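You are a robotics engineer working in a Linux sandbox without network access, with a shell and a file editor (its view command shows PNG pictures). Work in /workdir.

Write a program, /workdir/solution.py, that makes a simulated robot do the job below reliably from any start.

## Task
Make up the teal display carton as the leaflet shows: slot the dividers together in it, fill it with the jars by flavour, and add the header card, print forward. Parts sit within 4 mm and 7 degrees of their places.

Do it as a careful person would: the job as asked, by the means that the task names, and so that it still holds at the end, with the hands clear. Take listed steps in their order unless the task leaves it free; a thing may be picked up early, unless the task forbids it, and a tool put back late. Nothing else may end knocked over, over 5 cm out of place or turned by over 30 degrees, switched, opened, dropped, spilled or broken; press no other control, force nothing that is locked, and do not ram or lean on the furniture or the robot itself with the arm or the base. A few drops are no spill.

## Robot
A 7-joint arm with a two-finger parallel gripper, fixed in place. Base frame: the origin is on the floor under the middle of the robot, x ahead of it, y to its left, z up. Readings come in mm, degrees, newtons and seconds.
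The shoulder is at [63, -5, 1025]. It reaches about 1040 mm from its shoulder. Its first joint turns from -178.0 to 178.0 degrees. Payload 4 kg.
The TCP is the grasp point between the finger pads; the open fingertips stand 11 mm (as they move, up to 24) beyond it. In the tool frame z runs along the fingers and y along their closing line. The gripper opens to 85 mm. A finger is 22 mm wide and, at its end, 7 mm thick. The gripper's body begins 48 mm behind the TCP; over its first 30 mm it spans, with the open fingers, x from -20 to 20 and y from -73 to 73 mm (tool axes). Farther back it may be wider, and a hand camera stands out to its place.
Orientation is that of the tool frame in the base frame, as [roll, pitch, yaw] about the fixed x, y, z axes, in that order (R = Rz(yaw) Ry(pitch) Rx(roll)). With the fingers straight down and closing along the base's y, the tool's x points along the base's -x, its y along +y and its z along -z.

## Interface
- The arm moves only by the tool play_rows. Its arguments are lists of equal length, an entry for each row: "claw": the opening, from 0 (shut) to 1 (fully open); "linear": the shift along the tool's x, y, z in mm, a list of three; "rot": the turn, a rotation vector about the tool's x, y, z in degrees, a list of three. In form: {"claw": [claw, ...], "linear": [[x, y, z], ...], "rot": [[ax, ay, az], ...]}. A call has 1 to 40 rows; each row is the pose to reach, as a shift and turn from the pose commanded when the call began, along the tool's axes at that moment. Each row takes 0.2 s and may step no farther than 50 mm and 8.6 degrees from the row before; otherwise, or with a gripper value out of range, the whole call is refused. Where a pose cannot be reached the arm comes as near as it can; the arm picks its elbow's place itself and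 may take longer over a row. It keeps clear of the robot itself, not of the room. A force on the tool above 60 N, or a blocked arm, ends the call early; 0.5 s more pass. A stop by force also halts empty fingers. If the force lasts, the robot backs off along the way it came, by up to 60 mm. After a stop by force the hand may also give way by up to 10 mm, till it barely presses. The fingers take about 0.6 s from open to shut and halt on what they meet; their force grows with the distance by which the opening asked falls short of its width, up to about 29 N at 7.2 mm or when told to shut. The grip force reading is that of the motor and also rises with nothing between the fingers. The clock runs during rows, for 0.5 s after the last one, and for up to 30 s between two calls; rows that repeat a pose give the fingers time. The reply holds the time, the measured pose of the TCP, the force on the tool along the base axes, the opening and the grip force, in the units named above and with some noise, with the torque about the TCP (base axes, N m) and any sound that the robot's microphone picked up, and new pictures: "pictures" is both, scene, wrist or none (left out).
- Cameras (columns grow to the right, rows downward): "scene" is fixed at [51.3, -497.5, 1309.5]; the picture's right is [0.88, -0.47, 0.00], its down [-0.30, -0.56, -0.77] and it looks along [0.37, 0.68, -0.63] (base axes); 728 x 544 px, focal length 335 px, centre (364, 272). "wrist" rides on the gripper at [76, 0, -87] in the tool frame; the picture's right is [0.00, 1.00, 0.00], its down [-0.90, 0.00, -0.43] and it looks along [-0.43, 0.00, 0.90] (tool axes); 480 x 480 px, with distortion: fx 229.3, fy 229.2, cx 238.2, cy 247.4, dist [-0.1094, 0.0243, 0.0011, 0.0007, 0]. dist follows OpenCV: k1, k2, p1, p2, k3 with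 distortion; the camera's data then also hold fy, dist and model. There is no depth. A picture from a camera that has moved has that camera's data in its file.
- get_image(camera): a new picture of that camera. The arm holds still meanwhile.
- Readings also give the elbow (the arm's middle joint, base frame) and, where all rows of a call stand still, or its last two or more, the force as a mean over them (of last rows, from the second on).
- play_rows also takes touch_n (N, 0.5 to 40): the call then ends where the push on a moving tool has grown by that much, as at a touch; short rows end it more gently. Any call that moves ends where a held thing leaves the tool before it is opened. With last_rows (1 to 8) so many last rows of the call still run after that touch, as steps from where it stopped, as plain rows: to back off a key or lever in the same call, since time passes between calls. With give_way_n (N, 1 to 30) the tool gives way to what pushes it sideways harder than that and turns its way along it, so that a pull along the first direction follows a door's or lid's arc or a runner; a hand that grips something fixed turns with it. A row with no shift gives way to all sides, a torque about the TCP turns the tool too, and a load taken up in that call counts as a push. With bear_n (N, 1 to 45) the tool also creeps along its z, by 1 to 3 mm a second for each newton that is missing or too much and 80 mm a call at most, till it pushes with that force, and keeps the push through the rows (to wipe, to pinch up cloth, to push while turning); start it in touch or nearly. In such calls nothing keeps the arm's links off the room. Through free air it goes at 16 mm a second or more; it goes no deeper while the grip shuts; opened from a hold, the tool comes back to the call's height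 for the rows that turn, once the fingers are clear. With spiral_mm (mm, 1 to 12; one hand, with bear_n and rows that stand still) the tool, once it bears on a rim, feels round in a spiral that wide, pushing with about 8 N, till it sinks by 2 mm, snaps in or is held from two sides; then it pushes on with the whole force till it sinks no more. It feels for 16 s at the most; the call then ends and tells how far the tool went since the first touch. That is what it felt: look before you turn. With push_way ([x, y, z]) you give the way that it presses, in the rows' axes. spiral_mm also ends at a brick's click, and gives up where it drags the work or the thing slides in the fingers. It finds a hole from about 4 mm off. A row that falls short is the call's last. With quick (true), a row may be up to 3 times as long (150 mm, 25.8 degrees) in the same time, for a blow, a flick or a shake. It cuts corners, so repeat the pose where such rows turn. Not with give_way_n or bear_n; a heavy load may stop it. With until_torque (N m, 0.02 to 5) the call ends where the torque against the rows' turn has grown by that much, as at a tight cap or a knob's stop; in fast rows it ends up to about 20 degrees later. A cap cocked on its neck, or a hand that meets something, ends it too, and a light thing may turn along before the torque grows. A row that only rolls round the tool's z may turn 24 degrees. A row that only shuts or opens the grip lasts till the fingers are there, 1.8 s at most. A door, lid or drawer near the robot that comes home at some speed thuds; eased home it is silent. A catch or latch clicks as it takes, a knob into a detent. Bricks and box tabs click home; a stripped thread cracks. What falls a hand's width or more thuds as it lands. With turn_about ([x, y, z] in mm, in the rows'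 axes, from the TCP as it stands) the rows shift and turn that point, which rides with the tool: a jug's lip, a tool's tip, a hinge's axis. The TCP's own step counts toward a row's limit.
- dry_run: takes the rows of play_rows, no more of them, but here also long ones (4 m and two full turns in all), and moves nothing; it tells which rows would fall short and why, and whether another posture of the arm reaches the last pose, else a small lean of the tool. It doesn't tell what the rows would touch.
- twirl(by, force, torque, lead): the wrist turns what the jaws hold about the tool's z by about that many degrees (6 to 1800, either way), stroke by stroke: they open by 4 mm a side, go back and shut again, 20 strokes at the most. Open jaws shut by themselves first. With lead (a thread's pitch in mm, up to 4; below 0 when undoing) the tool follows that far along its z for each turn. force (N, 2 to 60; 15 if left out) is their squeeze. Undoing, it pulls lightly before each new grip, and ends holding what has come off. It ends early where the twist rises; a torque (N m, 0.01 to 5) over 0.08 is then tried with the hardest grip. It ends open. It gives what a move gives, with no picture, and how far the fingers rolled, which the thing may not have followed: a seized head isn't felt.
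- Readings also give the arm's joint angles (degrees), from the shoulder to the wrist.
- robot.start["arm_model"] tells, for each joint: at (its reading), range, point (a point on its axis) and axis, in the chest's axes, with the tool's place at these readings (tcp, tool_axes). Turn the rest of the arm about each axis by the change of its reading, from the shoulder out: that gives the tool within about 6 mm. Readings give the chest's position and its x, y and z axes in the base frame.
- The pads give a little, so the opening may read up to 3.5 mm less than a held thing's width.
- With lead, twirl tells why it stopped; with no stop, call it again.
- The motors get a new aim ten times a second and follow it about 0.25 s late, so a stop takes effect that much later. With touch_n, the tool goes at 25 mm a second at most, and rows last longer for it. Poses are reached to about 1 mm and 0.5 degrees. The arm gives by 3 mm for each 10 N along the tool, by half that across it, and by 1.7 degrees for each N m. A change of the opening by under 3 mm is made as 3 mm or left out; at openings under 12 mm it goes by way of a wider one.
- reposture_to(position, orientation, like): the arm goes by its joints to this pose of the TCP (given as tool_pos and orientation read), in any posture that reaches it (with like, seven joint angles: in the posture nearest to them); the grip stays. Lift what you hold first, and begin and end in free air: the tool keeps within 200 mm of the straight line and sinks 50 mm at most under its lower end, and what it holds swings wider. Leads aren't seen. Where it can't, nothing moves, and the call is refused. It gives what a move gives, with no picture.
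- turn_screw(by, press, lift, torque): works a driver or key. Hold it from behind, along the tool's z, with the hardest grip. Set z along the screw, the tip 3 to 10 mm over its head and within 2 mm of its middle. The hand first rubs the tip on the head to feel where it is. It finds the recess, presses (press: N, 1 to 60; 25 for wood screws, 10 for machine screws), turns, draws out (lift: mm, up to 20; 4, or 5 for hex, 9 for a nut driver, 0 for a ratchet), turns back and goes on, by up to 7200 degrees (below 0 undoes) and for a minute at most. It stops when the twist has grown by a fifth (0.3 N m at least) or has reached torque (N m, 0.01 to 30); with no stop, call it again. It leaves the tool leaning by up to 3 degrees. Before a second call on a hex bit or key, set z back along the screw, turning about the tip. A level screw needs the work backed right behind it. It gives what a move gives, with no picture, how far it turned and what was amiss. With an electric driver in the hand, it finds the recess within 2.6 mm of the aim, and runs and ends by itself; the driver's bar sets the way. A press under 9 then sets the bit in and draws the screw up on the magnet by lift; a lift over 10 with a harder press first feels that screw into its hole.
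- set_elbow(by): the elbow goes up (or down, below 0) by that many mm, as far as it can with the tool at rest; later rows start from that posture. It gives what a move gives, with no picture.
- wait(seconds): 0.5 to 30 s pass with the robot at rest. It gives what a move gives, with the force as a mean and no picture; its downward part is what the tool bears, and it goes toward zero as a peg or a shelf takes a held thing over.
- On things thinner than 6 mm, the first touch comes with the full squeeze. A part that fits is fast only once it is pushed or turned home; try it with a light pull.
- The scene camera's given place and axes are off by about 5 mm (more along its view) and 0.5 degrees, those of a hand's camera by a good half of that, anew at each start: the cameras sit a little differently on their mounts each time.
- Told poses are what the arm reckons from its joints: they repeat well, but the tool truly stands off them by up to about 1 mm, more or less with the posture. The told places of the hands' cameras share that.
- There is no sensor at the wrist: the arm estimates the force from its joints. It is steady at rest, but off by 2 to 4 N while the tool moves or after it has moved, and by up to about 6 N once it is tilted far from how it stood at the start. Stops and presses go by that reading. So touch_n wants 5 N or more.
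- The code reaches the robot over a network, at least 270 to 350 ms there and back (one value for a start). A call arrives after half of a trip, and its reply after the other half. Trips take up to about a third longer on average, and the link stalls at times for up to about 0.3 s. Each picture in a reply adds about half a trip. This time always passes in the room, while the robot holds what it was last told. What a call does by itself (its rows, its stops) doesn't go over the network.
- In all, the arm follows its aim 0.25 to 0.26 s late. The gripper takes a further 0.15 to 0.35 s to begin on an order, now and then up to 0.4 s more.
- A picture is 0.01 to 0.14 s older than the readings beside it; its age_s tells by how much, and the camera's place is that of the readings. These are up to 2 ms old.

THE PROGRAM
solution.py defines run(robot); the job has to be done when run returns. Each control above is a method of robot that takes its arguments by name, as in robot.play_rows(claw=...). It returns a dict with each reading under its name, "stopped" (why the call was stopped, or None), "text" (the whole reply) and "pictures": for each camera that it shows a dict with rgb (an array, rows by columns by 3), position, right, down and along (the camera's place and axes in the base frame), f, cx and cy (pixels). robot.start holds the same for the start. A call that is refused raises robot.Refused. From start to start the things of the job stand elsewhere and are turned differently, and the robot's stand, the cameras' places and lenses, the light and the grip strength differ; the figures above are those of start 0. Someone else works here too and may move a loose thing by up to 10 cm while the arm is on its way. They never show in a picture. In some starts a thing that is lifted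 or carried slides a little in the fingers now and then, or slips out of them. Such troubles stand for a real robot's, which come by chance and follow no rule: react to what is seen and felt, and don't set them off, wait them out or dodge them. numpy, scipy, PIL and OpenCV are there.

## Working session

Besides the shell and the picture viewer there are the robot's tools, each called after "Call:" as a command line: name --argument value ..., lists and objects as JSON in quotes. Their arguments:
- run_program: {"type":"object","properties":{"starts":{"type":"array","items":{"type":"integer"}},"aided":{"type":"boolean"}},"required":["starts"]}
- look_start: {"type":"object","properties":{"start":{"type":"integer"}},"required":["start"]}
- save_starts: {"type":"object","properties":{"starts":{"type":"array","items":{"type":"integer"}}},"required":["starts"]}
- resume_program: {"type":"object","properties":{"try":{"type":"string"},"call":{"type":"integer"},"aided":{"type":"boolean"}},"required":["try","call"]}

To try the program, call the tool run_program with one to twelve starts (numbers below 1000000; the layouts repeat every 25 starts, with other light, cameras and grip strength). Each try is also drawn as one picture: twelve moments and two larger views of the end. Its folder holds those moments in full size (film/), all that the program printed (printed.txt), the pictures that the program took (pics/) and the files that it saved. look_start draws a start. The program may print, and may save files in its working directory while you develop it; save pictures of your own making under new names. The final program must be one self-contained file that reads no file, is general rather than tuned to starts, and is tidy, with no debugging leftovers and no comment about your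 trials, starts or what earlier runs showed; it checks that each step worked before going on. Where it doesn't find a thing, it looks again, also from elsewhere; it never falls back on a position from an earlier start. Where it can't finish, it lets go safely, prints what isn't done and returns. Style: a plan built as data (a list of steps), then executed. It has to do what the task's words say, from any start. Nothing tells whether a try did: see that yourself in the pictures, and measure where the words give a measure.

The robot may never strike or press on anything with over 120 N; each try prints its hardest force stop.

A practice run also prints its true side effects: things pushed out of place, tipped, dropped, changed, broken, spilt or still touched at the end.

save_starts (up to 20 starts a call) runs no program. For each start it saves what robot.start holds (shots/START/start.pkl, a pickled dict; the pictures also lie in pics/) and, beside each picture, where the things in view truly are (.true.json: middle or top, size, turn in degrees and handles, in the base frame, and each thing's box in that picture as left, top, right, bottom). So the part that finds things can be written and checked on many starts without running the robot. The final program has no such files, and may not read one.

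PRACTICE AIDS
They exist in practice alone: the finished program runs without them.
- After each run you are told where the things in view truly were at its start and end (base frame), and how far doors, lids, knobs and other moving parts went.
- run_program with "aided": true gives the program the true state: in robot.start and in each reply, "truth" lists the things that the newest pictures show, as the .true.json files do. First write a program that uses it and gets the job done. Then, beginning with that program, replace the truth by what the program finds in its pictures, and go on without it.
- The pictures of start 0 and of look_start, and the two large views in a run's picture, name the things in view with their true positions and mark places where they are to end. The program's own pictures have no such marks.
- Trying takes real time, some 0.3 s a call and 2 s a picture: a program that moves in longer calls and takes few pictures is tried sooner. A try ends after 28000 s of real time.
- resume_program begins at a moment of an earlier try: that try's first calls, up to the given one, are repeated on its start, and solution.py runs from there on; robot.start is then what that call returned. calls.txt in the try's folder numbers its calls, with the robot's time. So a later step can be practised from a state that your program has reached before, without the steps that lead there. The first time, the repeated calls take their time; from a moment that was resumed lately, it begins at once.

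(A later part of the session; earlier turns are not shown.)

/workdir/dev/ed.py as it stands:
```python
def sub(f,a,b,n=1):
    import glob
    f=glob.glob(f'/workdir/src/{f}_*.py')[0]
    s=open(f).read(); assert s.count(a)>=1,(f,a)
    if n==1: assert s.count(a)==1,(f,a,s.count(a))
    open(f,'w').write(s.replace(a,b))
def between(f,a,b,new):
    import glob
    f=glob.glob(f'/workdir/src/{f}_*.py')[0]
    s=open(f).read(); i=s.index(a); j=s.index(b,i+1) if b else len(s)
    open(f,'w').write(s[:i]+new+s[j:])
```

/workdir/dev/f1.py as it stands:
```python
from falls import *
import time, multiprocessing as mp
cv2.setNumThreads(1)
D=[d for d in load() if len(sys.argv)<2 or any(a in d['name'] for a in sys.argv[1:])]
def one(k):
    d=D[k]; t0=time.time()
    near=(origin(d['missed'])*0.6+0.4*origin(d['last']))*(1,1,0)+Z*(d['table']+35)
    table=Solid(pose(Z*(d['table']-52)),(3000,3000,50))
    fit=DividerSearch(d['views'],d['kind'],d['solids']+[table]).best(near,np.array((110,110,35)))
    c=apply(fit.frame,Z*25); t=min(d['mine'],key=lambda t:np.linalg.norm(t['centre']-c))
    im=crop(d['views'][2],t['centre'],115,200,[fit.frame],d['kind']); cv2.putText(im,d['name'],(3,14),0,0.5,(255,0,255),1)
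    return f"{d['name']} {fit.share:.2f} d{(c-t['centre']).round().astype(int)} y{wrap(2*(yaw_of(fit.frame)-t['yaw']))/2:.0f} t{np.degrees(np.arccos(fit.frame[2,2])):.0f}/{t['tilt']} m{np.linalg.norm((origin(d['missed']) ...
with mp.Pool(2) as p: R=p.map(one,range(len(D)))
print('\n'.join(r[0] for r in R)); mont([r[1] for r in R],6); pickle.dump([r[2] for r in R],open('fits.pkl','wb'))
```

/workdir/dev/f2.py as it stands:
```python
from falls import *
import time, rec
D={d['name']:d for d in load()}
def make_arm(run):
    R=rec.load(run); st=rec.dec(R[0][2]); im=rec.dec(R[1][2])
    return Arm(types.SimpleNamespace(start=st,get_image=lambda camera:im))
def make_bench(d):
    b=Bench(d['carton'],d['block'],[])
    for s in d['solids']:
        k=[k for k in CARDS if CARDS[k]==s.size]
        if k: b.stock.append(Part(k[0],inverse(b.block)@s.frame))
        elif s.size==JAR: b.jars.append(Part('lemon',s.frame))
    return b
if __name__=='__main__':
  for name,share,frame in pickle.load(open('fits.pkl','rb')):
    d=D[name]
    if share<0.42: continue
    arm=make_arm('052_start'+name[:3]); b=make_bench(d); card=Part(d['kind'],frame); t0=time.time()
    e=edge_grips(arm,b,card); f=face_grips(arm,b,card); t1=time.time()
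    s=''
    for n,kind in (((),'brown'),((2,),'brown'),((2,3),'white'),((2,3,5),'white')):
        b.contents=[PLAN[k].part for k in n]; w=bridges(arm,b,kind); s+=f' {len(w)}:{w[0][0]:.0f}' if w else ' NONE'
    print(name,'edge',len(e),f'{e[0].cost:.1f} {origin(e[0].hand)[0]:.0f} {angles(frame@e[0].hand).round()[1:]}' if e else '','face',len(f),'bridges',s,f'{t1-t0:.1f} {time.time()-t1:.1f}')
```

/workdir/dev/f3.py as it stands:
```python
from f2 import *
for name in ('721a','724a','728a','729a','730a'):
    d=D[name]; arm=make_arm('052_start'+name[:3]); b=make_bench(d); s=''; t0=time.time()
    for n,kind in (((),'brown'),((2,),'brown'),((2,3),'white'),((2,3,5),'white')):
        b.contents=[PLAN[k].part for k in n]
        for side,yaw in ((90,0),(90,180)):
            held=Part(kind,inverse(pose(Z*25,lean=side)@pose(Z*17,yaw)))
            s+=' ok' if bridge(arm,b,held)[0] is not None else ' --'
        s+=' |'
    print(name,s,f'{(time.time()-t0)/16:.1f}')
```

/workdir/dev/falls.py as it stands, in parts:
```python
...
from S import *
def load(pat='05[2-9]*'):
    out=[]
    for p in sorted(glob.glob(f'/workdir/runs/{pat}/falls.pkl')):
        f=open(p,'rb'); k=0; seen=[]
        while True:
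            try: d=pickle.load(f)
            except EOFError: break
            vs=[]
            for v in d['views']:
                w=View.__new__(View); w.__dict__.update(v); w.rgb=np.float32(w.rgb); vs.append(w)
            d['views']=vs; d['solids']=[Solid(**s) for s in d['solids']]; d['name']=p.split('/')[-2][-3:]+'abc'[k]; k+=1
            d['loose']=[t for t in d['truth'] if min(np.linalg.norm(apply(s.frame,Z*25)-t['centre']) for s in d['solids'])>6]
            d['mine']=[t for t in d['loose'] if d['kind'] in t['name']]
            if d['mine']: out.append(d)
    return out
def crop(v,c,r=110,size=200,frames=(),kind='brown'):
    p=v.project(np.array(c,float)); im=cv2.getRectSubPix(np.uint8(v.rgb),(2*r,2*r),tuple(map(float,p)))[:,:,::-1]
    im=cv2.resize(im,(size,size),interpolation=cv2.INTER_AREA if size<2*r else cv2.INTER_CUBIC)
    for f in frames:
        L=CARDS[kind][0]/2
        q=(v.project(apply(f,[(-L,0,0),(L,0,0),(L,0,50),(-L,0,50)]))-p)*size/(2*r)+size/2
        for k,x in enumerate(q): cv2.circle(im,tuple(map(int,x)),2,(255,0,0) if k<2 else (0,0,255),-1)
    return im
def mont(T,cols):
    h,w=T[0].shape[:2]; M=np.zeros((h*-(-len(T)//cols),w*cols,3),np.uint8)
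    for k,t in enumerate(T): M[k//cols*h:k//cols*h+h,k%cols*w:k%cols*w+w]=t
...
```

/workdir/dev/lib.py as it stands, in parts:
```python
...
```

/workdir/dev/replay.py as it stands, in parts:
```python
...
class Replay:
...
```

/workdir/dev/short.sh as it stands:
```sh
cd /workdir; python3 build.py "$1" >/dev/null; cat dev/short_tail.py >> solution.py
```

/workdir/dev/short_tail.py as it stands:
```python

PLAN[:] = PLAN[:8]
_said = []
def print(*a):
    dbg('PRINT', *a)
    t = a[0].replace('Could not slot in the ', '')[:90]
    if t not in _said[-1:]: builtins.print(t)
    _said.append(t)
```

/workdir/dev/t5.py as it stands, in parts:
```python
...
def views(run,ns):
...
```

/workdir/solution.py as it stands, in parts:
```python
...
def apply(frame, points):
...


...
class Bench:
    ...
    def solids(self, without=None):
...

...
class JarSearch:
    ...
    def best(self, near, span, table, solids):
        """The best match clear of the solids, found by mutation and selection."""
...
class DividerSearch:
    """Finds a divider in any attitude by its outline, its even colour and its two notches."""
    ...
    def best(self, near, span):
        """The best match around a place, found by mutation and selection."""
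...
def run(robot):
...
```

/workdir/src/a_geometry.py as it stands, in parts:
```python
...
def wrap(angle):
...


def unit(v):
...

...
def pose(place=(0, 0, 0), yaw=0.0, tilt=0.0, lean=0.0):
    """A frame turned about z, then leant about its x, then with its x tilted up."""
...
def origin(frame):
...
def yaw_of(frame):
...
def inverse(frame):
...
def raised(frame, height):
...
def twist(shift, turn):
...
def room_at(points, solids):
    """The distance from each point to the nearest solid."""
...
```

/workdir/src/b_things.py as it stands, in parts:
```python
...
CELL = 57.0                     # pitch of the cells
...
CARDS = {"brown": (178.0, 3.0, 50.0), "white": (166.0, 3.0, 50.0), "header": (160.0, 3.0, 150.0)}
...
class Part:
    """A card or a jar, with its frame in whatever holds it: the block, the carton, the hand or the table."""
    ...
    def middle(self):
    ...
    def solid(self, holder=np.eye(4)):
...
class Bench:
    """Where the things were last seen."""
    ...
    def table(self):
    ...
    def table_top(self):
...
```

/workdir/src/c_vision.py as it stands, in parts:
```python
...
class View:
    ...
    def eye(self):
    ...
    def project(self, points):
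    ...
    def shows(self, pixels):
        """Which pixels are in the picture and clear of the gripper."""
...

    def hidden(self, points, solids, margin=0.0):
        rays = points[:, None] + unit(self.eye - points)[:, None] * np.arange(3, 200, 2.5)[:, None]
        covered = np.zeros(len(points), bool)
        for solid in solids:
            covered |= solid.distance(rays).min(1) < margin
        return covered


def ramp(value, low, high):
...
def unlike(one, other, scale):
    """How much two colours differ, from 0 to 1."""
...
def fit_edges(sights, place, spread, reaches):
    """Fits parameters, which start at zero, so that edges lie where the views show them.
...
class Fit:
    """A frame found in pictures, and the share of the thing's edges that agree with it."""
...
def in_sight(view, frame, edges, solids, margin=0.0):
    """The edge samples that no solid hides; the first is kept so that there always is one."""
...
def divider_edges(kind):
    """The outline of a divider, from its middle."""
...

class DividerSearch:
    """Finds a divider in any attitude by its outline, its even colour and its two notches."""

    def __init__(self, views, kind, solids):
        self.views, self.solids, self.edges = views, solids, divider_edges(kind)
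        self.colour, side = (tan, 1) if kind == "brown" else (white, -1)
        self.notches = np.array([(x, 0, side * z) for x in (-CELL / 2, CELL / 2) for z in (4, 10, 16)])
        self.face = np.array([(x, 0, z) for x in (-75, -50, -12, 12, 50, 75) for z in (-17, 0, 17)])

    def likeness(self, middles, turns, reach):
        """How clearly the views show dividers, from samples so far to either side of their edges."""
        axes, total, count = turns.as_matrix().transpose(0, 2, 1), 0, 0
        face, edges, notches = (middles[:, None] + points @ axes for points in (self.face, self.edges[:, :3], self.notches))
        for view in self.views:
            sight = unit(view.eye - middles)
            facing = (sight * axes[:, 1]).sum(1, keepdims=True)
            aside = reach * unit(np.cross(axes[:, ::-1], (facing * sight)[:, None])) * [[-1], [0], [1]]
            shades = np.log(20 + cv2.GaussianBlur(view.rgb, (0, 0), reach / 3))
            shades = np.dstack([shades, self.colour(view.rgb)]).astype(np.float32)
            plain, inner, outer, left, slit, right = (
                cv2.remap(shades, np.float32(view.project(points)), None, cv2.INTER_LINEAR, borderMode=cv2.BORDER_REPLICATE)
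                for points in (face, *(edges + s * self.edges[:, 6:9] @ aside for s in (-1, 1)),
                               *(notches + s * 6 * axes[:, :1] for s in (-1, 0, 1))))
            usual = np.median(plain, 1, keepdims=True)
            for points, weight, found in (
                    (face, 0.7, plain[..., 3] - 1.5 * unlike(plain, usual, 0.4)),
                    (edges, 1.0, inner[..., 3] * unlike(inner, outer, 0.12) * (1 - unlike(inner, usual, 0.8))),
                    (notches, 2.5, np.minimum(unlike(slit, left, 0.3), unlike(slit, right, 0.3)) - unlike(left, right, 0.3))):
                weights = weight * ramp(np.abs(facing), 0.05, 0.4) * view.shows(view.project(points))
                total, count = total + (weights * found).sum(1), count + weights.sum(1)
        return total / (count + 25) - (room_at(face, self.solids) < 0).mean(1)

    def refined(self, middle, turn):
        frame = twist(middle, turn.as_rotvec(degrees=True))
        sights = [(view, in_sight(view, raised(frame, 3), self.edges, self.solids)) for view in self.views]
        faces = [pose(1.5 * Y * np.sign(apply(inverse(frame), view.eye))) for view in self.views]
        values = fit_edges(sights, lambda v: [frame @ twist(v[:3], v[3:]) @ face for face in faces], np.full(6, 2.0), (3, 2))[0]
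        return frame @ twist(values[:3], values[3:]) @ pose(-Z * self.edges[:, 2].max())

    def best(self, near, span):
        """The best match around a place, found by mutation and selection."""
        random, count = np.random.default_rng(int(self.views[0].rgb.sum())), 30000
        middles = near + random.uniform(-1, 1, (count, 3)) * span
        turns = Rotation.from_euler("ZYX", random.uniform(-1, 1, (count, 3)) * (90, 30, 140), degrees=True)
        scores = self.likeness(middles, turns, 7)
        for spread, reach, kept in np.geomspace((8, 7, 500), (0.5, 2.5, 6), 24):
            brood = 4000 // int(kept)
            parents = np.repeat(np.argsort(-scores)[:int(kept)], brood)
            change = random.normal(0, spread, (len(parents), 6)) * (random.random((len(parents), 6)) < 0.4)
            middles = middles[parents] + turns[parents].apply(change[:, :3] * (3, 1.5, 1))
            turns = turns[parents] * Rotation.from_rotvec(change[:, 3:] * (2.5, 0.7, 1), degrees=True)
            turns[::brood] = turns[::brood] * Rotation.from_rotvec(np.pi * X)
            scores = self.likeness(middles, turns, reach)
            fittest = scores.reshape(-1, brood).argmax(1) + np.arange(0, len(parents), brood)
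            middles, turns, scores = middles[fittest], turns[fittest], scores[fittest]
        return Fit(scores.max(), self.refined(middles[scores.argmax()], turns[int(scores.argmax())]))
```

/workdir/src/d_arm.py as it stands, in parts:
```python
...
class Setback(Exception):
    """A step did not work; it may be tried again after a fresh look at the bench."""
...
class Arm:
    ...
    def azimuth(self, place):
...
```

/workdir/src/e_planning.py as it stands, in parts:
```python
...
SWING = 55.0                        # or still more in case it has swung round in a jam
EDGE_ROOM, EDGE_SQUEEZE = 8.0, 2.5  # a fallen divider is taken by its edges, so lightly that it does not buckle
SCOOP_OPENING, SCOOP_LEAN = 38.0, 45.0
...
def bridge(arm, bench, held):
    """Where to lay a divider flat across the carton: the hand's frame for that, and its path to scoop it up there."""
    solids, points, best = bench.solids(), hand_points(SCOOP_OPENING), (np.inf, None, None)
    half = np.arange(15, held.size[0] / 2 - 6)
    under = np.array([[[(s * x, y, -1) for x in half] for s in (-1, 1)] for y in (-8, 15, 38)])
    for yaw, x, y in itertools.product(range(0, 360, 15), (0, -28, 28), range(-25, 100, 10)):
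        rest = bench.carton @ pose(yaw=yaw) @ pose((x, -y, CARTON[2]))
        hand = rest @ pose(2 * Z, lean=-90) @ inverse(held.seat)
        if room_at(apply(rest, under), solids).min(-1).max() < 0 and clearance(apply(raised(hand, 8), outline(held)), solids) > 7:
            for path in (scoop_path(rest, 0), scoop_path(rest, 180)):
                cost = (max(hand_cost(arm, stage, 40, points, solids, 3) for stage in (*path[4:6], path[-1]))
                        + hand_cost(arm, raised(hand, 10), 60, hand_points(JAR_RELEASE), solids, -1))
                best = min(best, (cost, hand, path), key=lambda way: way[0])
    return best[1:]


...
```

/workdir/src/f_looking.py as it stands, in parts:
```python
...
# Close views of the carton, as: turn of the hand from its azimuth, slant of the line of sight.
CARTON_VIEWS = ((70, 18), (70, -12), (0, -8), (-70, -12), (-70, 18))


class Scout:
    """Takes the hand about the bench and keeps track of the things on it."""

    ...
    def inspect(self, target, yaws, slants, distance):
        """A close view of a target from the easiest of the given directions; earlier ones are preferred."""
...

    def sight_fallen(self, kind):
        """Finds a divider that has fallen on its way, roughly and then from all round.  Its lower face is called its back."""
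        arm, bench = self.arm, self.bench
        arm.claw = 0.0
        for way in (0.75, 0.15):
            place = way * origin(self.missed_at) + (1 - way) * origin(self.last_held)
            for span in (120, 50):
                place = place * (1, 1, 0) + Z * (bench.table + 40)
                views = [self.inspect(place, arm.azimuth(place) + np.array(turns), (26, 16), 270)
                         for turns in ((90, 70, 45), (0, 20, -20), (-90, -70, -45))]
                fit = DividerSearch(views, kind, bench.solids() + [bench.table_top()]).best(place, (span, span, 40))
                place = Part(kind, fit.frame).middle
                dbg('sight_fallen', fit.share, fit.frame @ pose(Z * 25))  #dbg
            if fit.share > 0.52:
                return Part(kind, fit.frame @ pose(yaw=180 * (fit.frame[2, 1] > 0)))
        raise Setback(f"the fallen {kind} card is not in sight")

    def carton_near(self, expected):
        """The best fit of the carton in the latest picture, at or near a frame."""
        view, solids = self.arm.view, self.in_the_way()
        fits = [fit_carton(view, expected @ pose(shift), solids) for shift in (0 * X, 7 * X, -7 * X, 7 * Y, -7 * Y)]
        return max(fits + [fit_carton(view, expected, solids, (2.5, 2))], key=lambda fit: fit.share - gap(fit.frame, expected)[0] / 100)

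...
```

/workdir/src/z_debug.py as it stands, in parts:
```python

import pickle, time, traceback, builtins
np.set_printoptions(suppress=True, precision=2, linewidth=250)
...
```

```bash
cd /workdir/dev; cat replay.py | head -40
```

```text
from lib import *
import lib, rec
class Done(BaseException): pass
class Replay:
    class Refused(Exception): pass
    def __init__(s,run,stop=10**9):
        s.R=rec.load(run); s.start=rec.dec(s.R[0][2]); s.n=0; s.stop=stop
    def __getattr__(s,name):
        def call(**kw):
            if s.n>=s.stop or s.n+1>=len(s.R): raise Done
            s.n+=1
            if s.R[s.n][0]!=name: print('DIVERGED at',s.n,name,s.R[s.n][0]); raise Done
            return rec.dec(s.R[s.n][2])
        return call
def upto(run,n,own=True,log=False):
    """the Packer of the run's own program, just before call n+1"""
    d=(glob.glob(f'/workdir/runs/{run}') or glob.glob(f'/workdir/runs/{run}*'))[0]
    import types
    m=types.ModuleType('sol'); sys.modules['sol']=m
    exec(compile(open(d+'/solution.py' if own else '/workdir/solution.py').read(),'sol','exec'),m.__dict__)
    box=[]; old=m.Packer.__init__
    def init(s,r): box.append(s); old(s,r)
    m.Packer.__init__=init
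    if log: m._LOG[0]=sys.stdout
    try: m.run(Replay(run,n))
    except Done: pass
    return box[0]
def overlay(view,solids,box=None,sc=3,pts=()):
    x0,y0,x1,y1=box or (0,0,view.rgb.shape[1],view.rgb.shape[0])
    im=cv2.resize(view.rgb[y0:y1,x0:x1,::-1].astype(np.uint8),None,fx=sc,fy=sc,interpolation=cv2.INTER_CUBIC)
    def dot(P,c):
        for p in (view.project(P)-(x0,y0)+0.5)*sc-0.5:
            if 0<=p[0]<im.shape[1]-1 and 0<=p[1]<im.shape[0]-1: im[int(round(p[1])),int(round(p[0]))]=c
    for s in solids:
        w,d,h=s.size
        P=np.vstack([heading(np.arange(0,360,2.))*w/2+Z*z for z in (0,h)]) if s.rounding else box_points((-w/2,-d/2,0),(w/2,d/2,h),0.7)
        dot(apply(s.frame,P),(255,0,255))
    for P in pts: dot(P,(0,255,255))
    return im
def save(*ims,cols=9):
```

```bash
cd /workdir/dev; cat > grab.py <<'E'
# replays runs and saves the inputs of each DividerSearch with the true place of the card
from replay import *
import types, pickle, warnings, multiprocessing as mp
warnings.simplefilter('ignore'); cv2.setNumThreads(1)
def one(d):
    m=types.ModuleType('sol'); sys.modules['sol']=m
    exec(compile(open(d+'/solution.py').read(),'sol','exec'),m.__dict__); m.print=lambda *a:None
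    r=Replay(d.split('/')[-1]); out=open(d+'/falls.pkl','wb'); best=m.DividerSearch.best; n=[0]
    def spy(s,near,span):
        p=m._PK[0]; b=p.bench; kind=p.taken.kind; mine=None
        for k in range(r.n,0,-1):
            T=[t for t in r.R[k][2].get('truth') or [] if kind in t['name'] and 'strip' in t['name'] and min(np.linalg.norm(m.apply(x.frame,m.Z*25)-t['centre']) for x in b.solids())>6]
            if T: break
        pickle.dump(dict(kind=kind,views=[dict(vars(v),rgb=np.uint8(v.rgb)) for v in s.views],near=near,span=span,missed=p.missed_at,table=b.table,solids=[vars(x) for x in b.solids()],truth=T,carton=b.carton,block=b.block),out); out.flush()
        n[0]+=1
        if n[0]>=10: raise Done
        return best(s,near,span)
    m.DividerSearch.best=spy
    try: m.run(r)
    except Done: pass
    return n[0]
with mp.Pool(2) as p: print(p.map(one,sorted(x for a in sys.argv[1:] for x in glob.glob(f'/workdir/runs/{a}*')),1))
E
OMP_NUM_THREADS=1 timeout 570 python3 grab.py 053 054
```

```text
[2, 2, 4, 2, 8, 10, 8, 10]
```

```bash
cd /workdir/dev; cat > a6.py <<'E'
from ed import *
sub('c','''    def hidden(self''','''    def depths(self, solids):
        """For each pixel, how far its line of sight runs before it meets the gripper or a solid."""
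        size = self.rgb.shape[1::-1]
        pixels = np.mgrid[:size[0]:3, :size[1]:3].T + 1.0
        straight = cv2.undistortPoints(((pixels - self.centre) / self.focal).reshape(-1, 1, 2), np.eye(3), self.distortion)
        rays = unit(np.insert(straight.reshape(pixels.shape), 2, 1, -1)) @ self.frame[:3, :3].T
        depth = np.zeros(pixels.shape[:2])
        for _ in range(20):
            depth += room_at(self.eye + rays * depth[..., None], solids).clip(0, 100)
        return cv2.resize(depth * self.shows(pixels), size, interpolation=cv2.INTER_NEAREST)

    def hidden(self''')
between('c','class DividerSearch',None,'''class DividerSearch:
    """Finds a divider in any attitude by its outline, its even colour and its two notches."""

    def __init__(self, views, kind, bench):
        self.views, self.table, self.edges = views, bench.table, divider_edges(kind)
        self.solids = bench.solids() + [bench.table_top()]
        self.occupied = [replace(solid, size=solid.size + 14 * Y * (solid.size in CARDS.values())) for solid in self.solids]
        colour, side = (tan, 1) if kind == "brown" else (white, -1)
        self.layers = [np.dstack([colour(view.rgb), view.depths(self.solids)]) for view in views]
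        self.notches = np.array([(x, 0, side * z) for x in (-CELL / 2, CELL / 2) for z in (4, 10, 16)])
        self.face = np.array([(x, 0, z) for x in (-75, -50, -12, 12, 50, 75) for z in (-17, 0, 17)])

    def likeness(self, middles, turns, reach):
        """How clearly the views show dividers, from samples so far to either side of their edges."""
        axes, total, count = turns.as_matrix().transpose(0, 2, 1), 0, 0
        face, edges, notches = (middles[:, None] + points @ axes for points in (self.face, self.edges[:, :3], self.notches))
        for view, layers in zip(self.views, self.layers):
            sight = unit(view.eye - middles)
            facing = (sight * axes[:, 1]).sum(1, keepdims=True)
            aside = reach * unit(np.cross(axes[:, ::-1], (facing * sight)[:, None])) * [[-1], [0], [1]]
            shades = np.float32(np.dstack([np.log(20 + cv2.GaussianBlur(view.rgb, (0, 0), reach / 3)), layers]))
            plain, inner, outer, left, slit, right = (
                cv2.remap(shades, np.float32(view.project(points)), None, cv2.INTER_LINEAR, borderMode=cv2.BORDER_REPLICATE)
                for points in (face, *(edges + s * self.edges[:, 6:9] @ aside for s in (-1, 1)),
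                               *(notches + s * 6 * axes[:, :1] for s in (-1, 0, 1))))
            usual = np.median(plain, 1, keepdims=True)
            slits = np.minimum(unlike(slit, left, 0.3), unlike(slit, right, 0.3)) - unlike(left, right, 0.3)
            outline = inner[..., 3] * unlike(inner, outer, 0.12) * (1 - unlike(inner, usual, 0.8))
            for points, samples, weight, found in ((face, plain, 0.7, plain[..., 3] - 1.5 * unlike(plain, usual, 0.4)),
                                                   (edges, np.minimum(inner, outer), 1.0, outline), (notches, slit, 4.0, slits)):
                weights = weight * ramp(np.abs(facing), 0.05, 0.4) * (samples[..., 4] + 12 > np.linalg.norm(points - view.eye, axis=-1))
                total, count = total + (weights * found).sum(1), count + weights.sum(1)
        return total / (count + 25) - (room_at(face, self.occupied) < 0).mean(1)

    def settled(self, middles, turns):
        """The attitudes, with those that are too low to be propped on anything laid flat on the table."""
        low, axes = middles[:, 2:] < self.table + 8.5, turns.as_matrix()
        flat = Rotation.from_euler("ZX", np.column_stack([np.arctan2(axes[:, 1, 0], axes[:, 0, 0]), np.copysign(np.pi / 2, axes[:, 2, 1])]))
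        return (np.where(low, middles * (1, 1, 0) + Z * (self.table + 1.5), middles),
                Rotation.from_quat(np.where(low, flat.as_quat(), turns.as_quat())))

    def refined(self, middle, turn):
        frame = twist(middle, turn.as_rotvec(degrees=True))
        sights = [(view, in_sight(view, raised(frame, 3), self.edges, self.solids, 3.0)) for view in self.views]
        faces = [pose(1.5 * Y * np.sign(apply(inverse(frame), view.eye))) for view in self.views]
        spread = np.full(6, 2.0) if middle[2] > self.table + 2 else np.array([1, 0.01, 1, 0.01, 1, 0.01])
        values = fit_edges(sights, lambda v: [frame @ twist(v[:3], v[3:]) @ face for face in faces], spread, (3, 2))[0]
        return frame @ twist(values[:3], values[3:]) @ pose(-Z * self.edges[:, 2].max())

    def best(self, near, span):
        """The best match around a place, found by mutation and selection."""
        random, count = np.random.default_rng(int(self.views[0].rgb.sum())), 30000
        middles, turns = self.settled(near + random.uniform(-1, 1, (count, 3)) * span,
                                      Rotation.from_euler("ZYX", random.uniform(-1, 1, (count, 3)) * (90, 30, 140), degrees=True))
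        scores = self.likeness(middles, turns, 7)
        for spread, reach, kept in np.geomspace((8, 7, 500), (0.5, 2.5, 6), 24):
            brood = 4000 // int(kept)
            parents = np.repeat(np.argsort(-scores)[:int(kept)], brood)
            change = random.normal(0, spread, (len(parents), 6)) * (3, 1.5, 1, 2.5, 0.7, 1) * (random.random((len(parents), 6)) < 0.4)
            change[::brood], change[1::brood] = 0, (0, 0, 0, 180, 0, 0)     # as it is, and upside down
            middles, turns = self.settled(middles[parents] + turns[parents].apply(change[:, :3]),
                                          turns[parents] * Rotation.from_rotvec(change[:, 3:], degrees=True))
            scores = self.likeness(middles, turns, reach)
            fittest = scores.reshape(-1, brood).argmax(1) + np.arange(0, len(parents), brood)
            middles, turns, scores = middles[fittest], turns[fittest], scores[fittest]
        return Fit(scores.max(), self.refined(middles[scores.argmax()], turns[int(scores.argmax())]))


''')
sub('f','DividerSearch(views, kind, bench.solids() + [bench.table_top()])','DividerSearch(views, kind, bench)')
sub('e','8.0, 2.5  #','8.0, 4.0  #')
E
python3 a6.py; python3 - <<'E'
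s=open('falls.py').read()
s=s.replace("p.split('/')[-2][-3:]+'abc'[k]","p.split('/')[-2][1:3]+'_'+p.split('/')[-2][-3:]+'abcdefghijklmnop'[k]").replace("'05[2-9]*'","'0[5-9]*'")
open('falls.py','w').write(s)
open('f1.py','w').write('''from falls import *
import time, multiprocessing as mp
cv2.setNumThreads(1)
D=[d for d in load() if len(sys.argv)<2 or any(a in d['name'] for a in sys.argv[1:])]
def one(k):
    d=D[k]; t0=time.time()
    near=d['near'] if 'near' in d else (origin(d['missed'])*0.6+0.4*origin(d['last']))*(1,1,0)+Z*(d['table']+40)
    b=Bench(d['carton']); b.solids=lambda:d['solids']
    fit=DividerSearch(d['views'],d['kind'],b).best(near,d.get('span',(120,120,40)))
    c=apply(fit.frame,Z*25); t=min(d['mine'],key=lambda t:np.linalg.norm(t['centre']-c)); e=np.linalg.norm(c-t['centre'])
    im=crop(d['views'][1],t['centre'],115,200,[fit.frame],d['kind']); cv2.putText(im,d['name'],(3,14),0,0.5,(255,0,255),1)
    dy=wrap(2*(yaw_of(fit.frame)-t['yaw']))/2; dt=np.degrees(np.arccos(fit.frame[2,2]))-t['tilt']
    good=e<3.5 and abs(dy)<2 and abs(dt)<5
    return good,fit.share,f"{d['name']} {fit.share:.2f} d{e:.0f} y{dy:.0f} t{dt:.0f}/{t['tilt']} m{np.abs((near-t['centre'])[:2]).max():.0f}",im,time.time()-t0,(d['name'],fit.share,fit.frame)
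with mp.Pool(2) as p: R=p.map(one,range(len(D)),1)
print('good',sorted(round(r[1]*100) for r in R if r[0]),'time',np.mean([r[4] for r in R]).round())
print(' | '.join(r[2] for r in R if not r[0])); mont([r[3] for r in R if not r[0]] or [R[0][3]],6); pickle.dump([r[5] for r in R if r[0]],open('fits.pkl','wb'))
''')
E
OMP_NUM_THREADS=1 timeout 575 python3 f1.py
```

```text
good [48, 48, 52, 59, 59, 61, 62, 62, 63, 63, 64, 64, 64, 65, 65, 65, 65, 66, 68, 68, 69, 70, 71, 71, 71, 71, 71, 71, 71, 73, 74, 74, 75, 75, 75, 76, 76, 76, 77, 78, 79, 79, 79, 81, 81, 81, 83, 84, 84, 85, 85, 85, 85, 85, 86] time 9.0
52_721a 0.34 d199 y-1 t54/0 m50 | 52_721b 0.32 d76 y42 t88/25 m47 | 52_723a 0.35 d229 y-10 t118/0 m92 | 52_723b 0.41 d175 y14 t51/17 m25 | 52_724c 0.36 d68 y-80 t99/0 m84 | 52_726c 0.34 d124 y-55 t141/0 m63 | 52_727c 0.37 d150 y-59 t67/25 m16 | 53_728a 0.51 d13 y-1 t3/0 m30 | 53_728b 0.56 d8 y-0 t4/0 m5 | 54_724c 0.38 d944 y54 t32/90 m235 | 54_724d 0.39 d942 y52 t-61/90 m392 | 54_724e 0.33 d822 y62 t-66/90 m259 | 54_724f 0.38 d884 y36 t-55/90 m358 | 54_724g 0.36 d935 y47 t58/90 m235 | 54_724h 0.36 d917 y66 t-32/90 m363 | 54_724i 0.33 d807 y67 t66/90 m259 | 54_724j 0.33 d803 y66 t72/90 m246 | 54_728a 0.57 d4 y1 t-10/28 m37 | 54_730b 0.38 d200 y65 t28/90 m167 | 54_730h 0.41 d200 y77 t-42/90 m171
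```

```bash
cd /workdir/dev; cat > f4.py <<'E'
from falls import *
T=[]
for d in load():
    if not any(a in d['name'] for a in sys.argv[1:]): continue
    near=d['near'] if 'near' in d else (origin(d['missed'])*0.6+0.4*origin(d['last']))*(1,1,0)+Z*(d['table']+40)
    t=min(d['mine'],key=lambda t:np.linalg.norm(t['centre']-near)); b=Bench(d['carton']); b.solids=lambda:d['solids']
    fit=DividerSearch(d['views'],d['kind'],b).best(np.array(t['centre']),(5,5,5)); c=apply(fit.frame,Z*25)
    print(d['name'],round(fit.share,2),((c-t['centre'])@fit.frame[:3,:3]).round(),np.degrees(np.arccos(fit.frame[2,2])).round(),t['tilt'])
    T+=[crop(v,t['centre'],100,200,[fit.frame],d['kind']) for v in d['views']]
mont(T,6)
E
python3 f4.py 52_721a 52_723b 52_727c 53_728b 54_728a 54_728b
```

```text
52_721a 0.39 [-1.  7. 16.] 14.0 0
52_723b 0.56 [-1.  2.  2.] 17.0 17
52_727c 0.78 [-1.  0.  2.] 28.0 25
53_728b 0.57 [-1.  1.  5.] 3.0 0
54_728a 0.57 [-0.  2.  4.] 18.0 28
54_728b 0.55 [-1. -1.  0.] 28.0 28
```

View /workdir/dev/m.png

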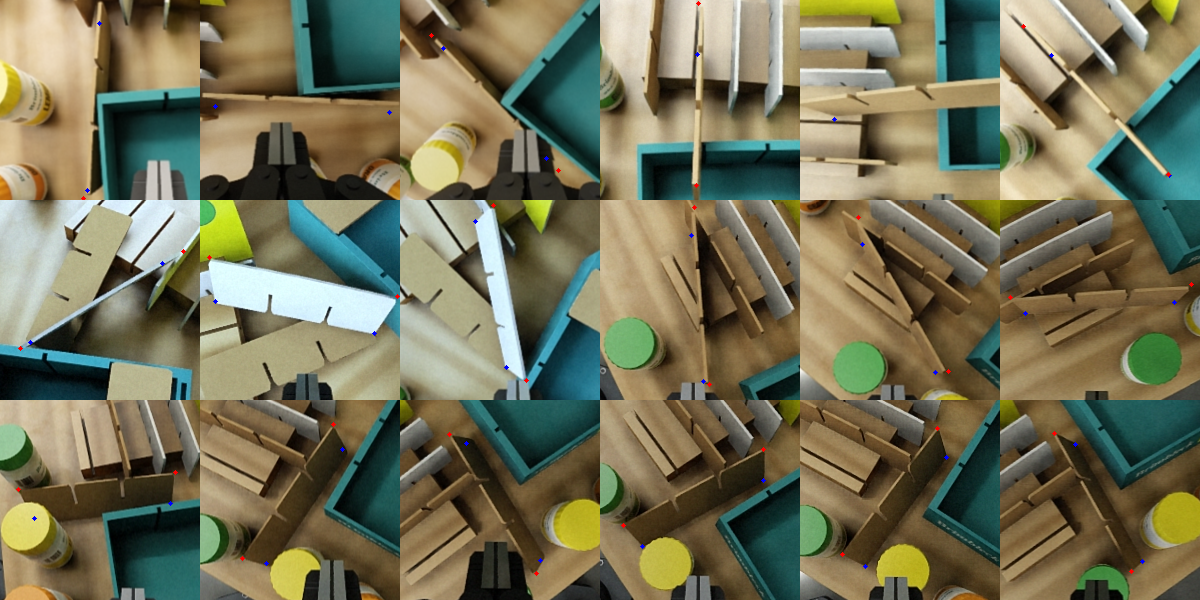

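```bash
cd /workdir/dev; cat > a7.py <<'E'
from ed import *
sub('e','(0, -28, 28), range(-25, 100, 10)','CELL * np.array([0, -0.5, 0.5, -1, 1]), range(5, 100, 10)')
between('f','    def sight_fallen','    def carton_near','''    def sight_fallen(self, kind):
        """Searches a divider's way until it is glimpsed, then looks from all round.  Its lower face is called its back."""
        arm, bench, views, fit = self.arm, self.bench, [], Fit(0)
        arm.claw = 0.0
        for way, turns, slant in FALL_VIEWS:
            glimpsed = fit.share > 0.45
            place = Part(kind, fit.frame).middle if glimpsed else origin(way * self.missed_at + (1 - way) * self.last_held)
            place = place * (1, 1, 0) + Z * (bench.table + 40)
            views = views[-4:] + [self.inspect(place, arm.azimuth(place) + turn * np.array([1, 0.8, 0.6]), (slant, slant - 10), 260)
                                  for turn in turns]
            fit = DividerSearch(views, kind, bench).best(place, (25, 25, 45) if glimpsed else (120, 120, 45))
            dbg('sight_fallen', fit.share, fit.frame @ pose(Z * 25))  #dbg
            if glimpsed and fit.share > 0.45:
                return Part(kind, fit.frame @ pose(yaw=180 * (fit.frame[2, 1] > 0)))
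        raise Setback(f"the fallen {kind} card is not in sight")

''')
sub('f','''(-70, -12), (-70, 18))
''','''(-70, -12), (-70, 18))
# Rounds of views of a fallen divider, as: how far along its way, turns of the hand, slant of the line of sight.
FALL_VIEWS = ((0.7, (80, 0, -80), 28), (0.15, (-110, -40, 40, 110), 36), (0.45, (75, 10, -75), 40),
              (1.0, (-110, -35, 35, 110), 28), (0.5, (80, -10, -80), 36))
''')
sub('z','import pickle, time, traceback, builtins','import pickle, time, traceback, builtins, warnings\nwarnings.filterwarnings("ignore", "Gimbal")')
E
python3 a7.py; python3 f3.py; cd ..; sed -i 's/^PLAN\[:\] = PLAN\[:8\]/PLAN[:] = PLAN[:4]/' dev/short_tail.py; sh dev/short.sh "once={0:1,1:1},rows=lambda n:(2,n-6)"
```

```text
Traceback (most recent call last):
  File "/workdir/dev/f3.py", line 3, in <module>
    d=D[name]; arm=make_arm('052_start'+name[:3]); b=make_bench(d); s=''; t0=time.time()
      ~^^^^^^
KeyError: '721a'
```

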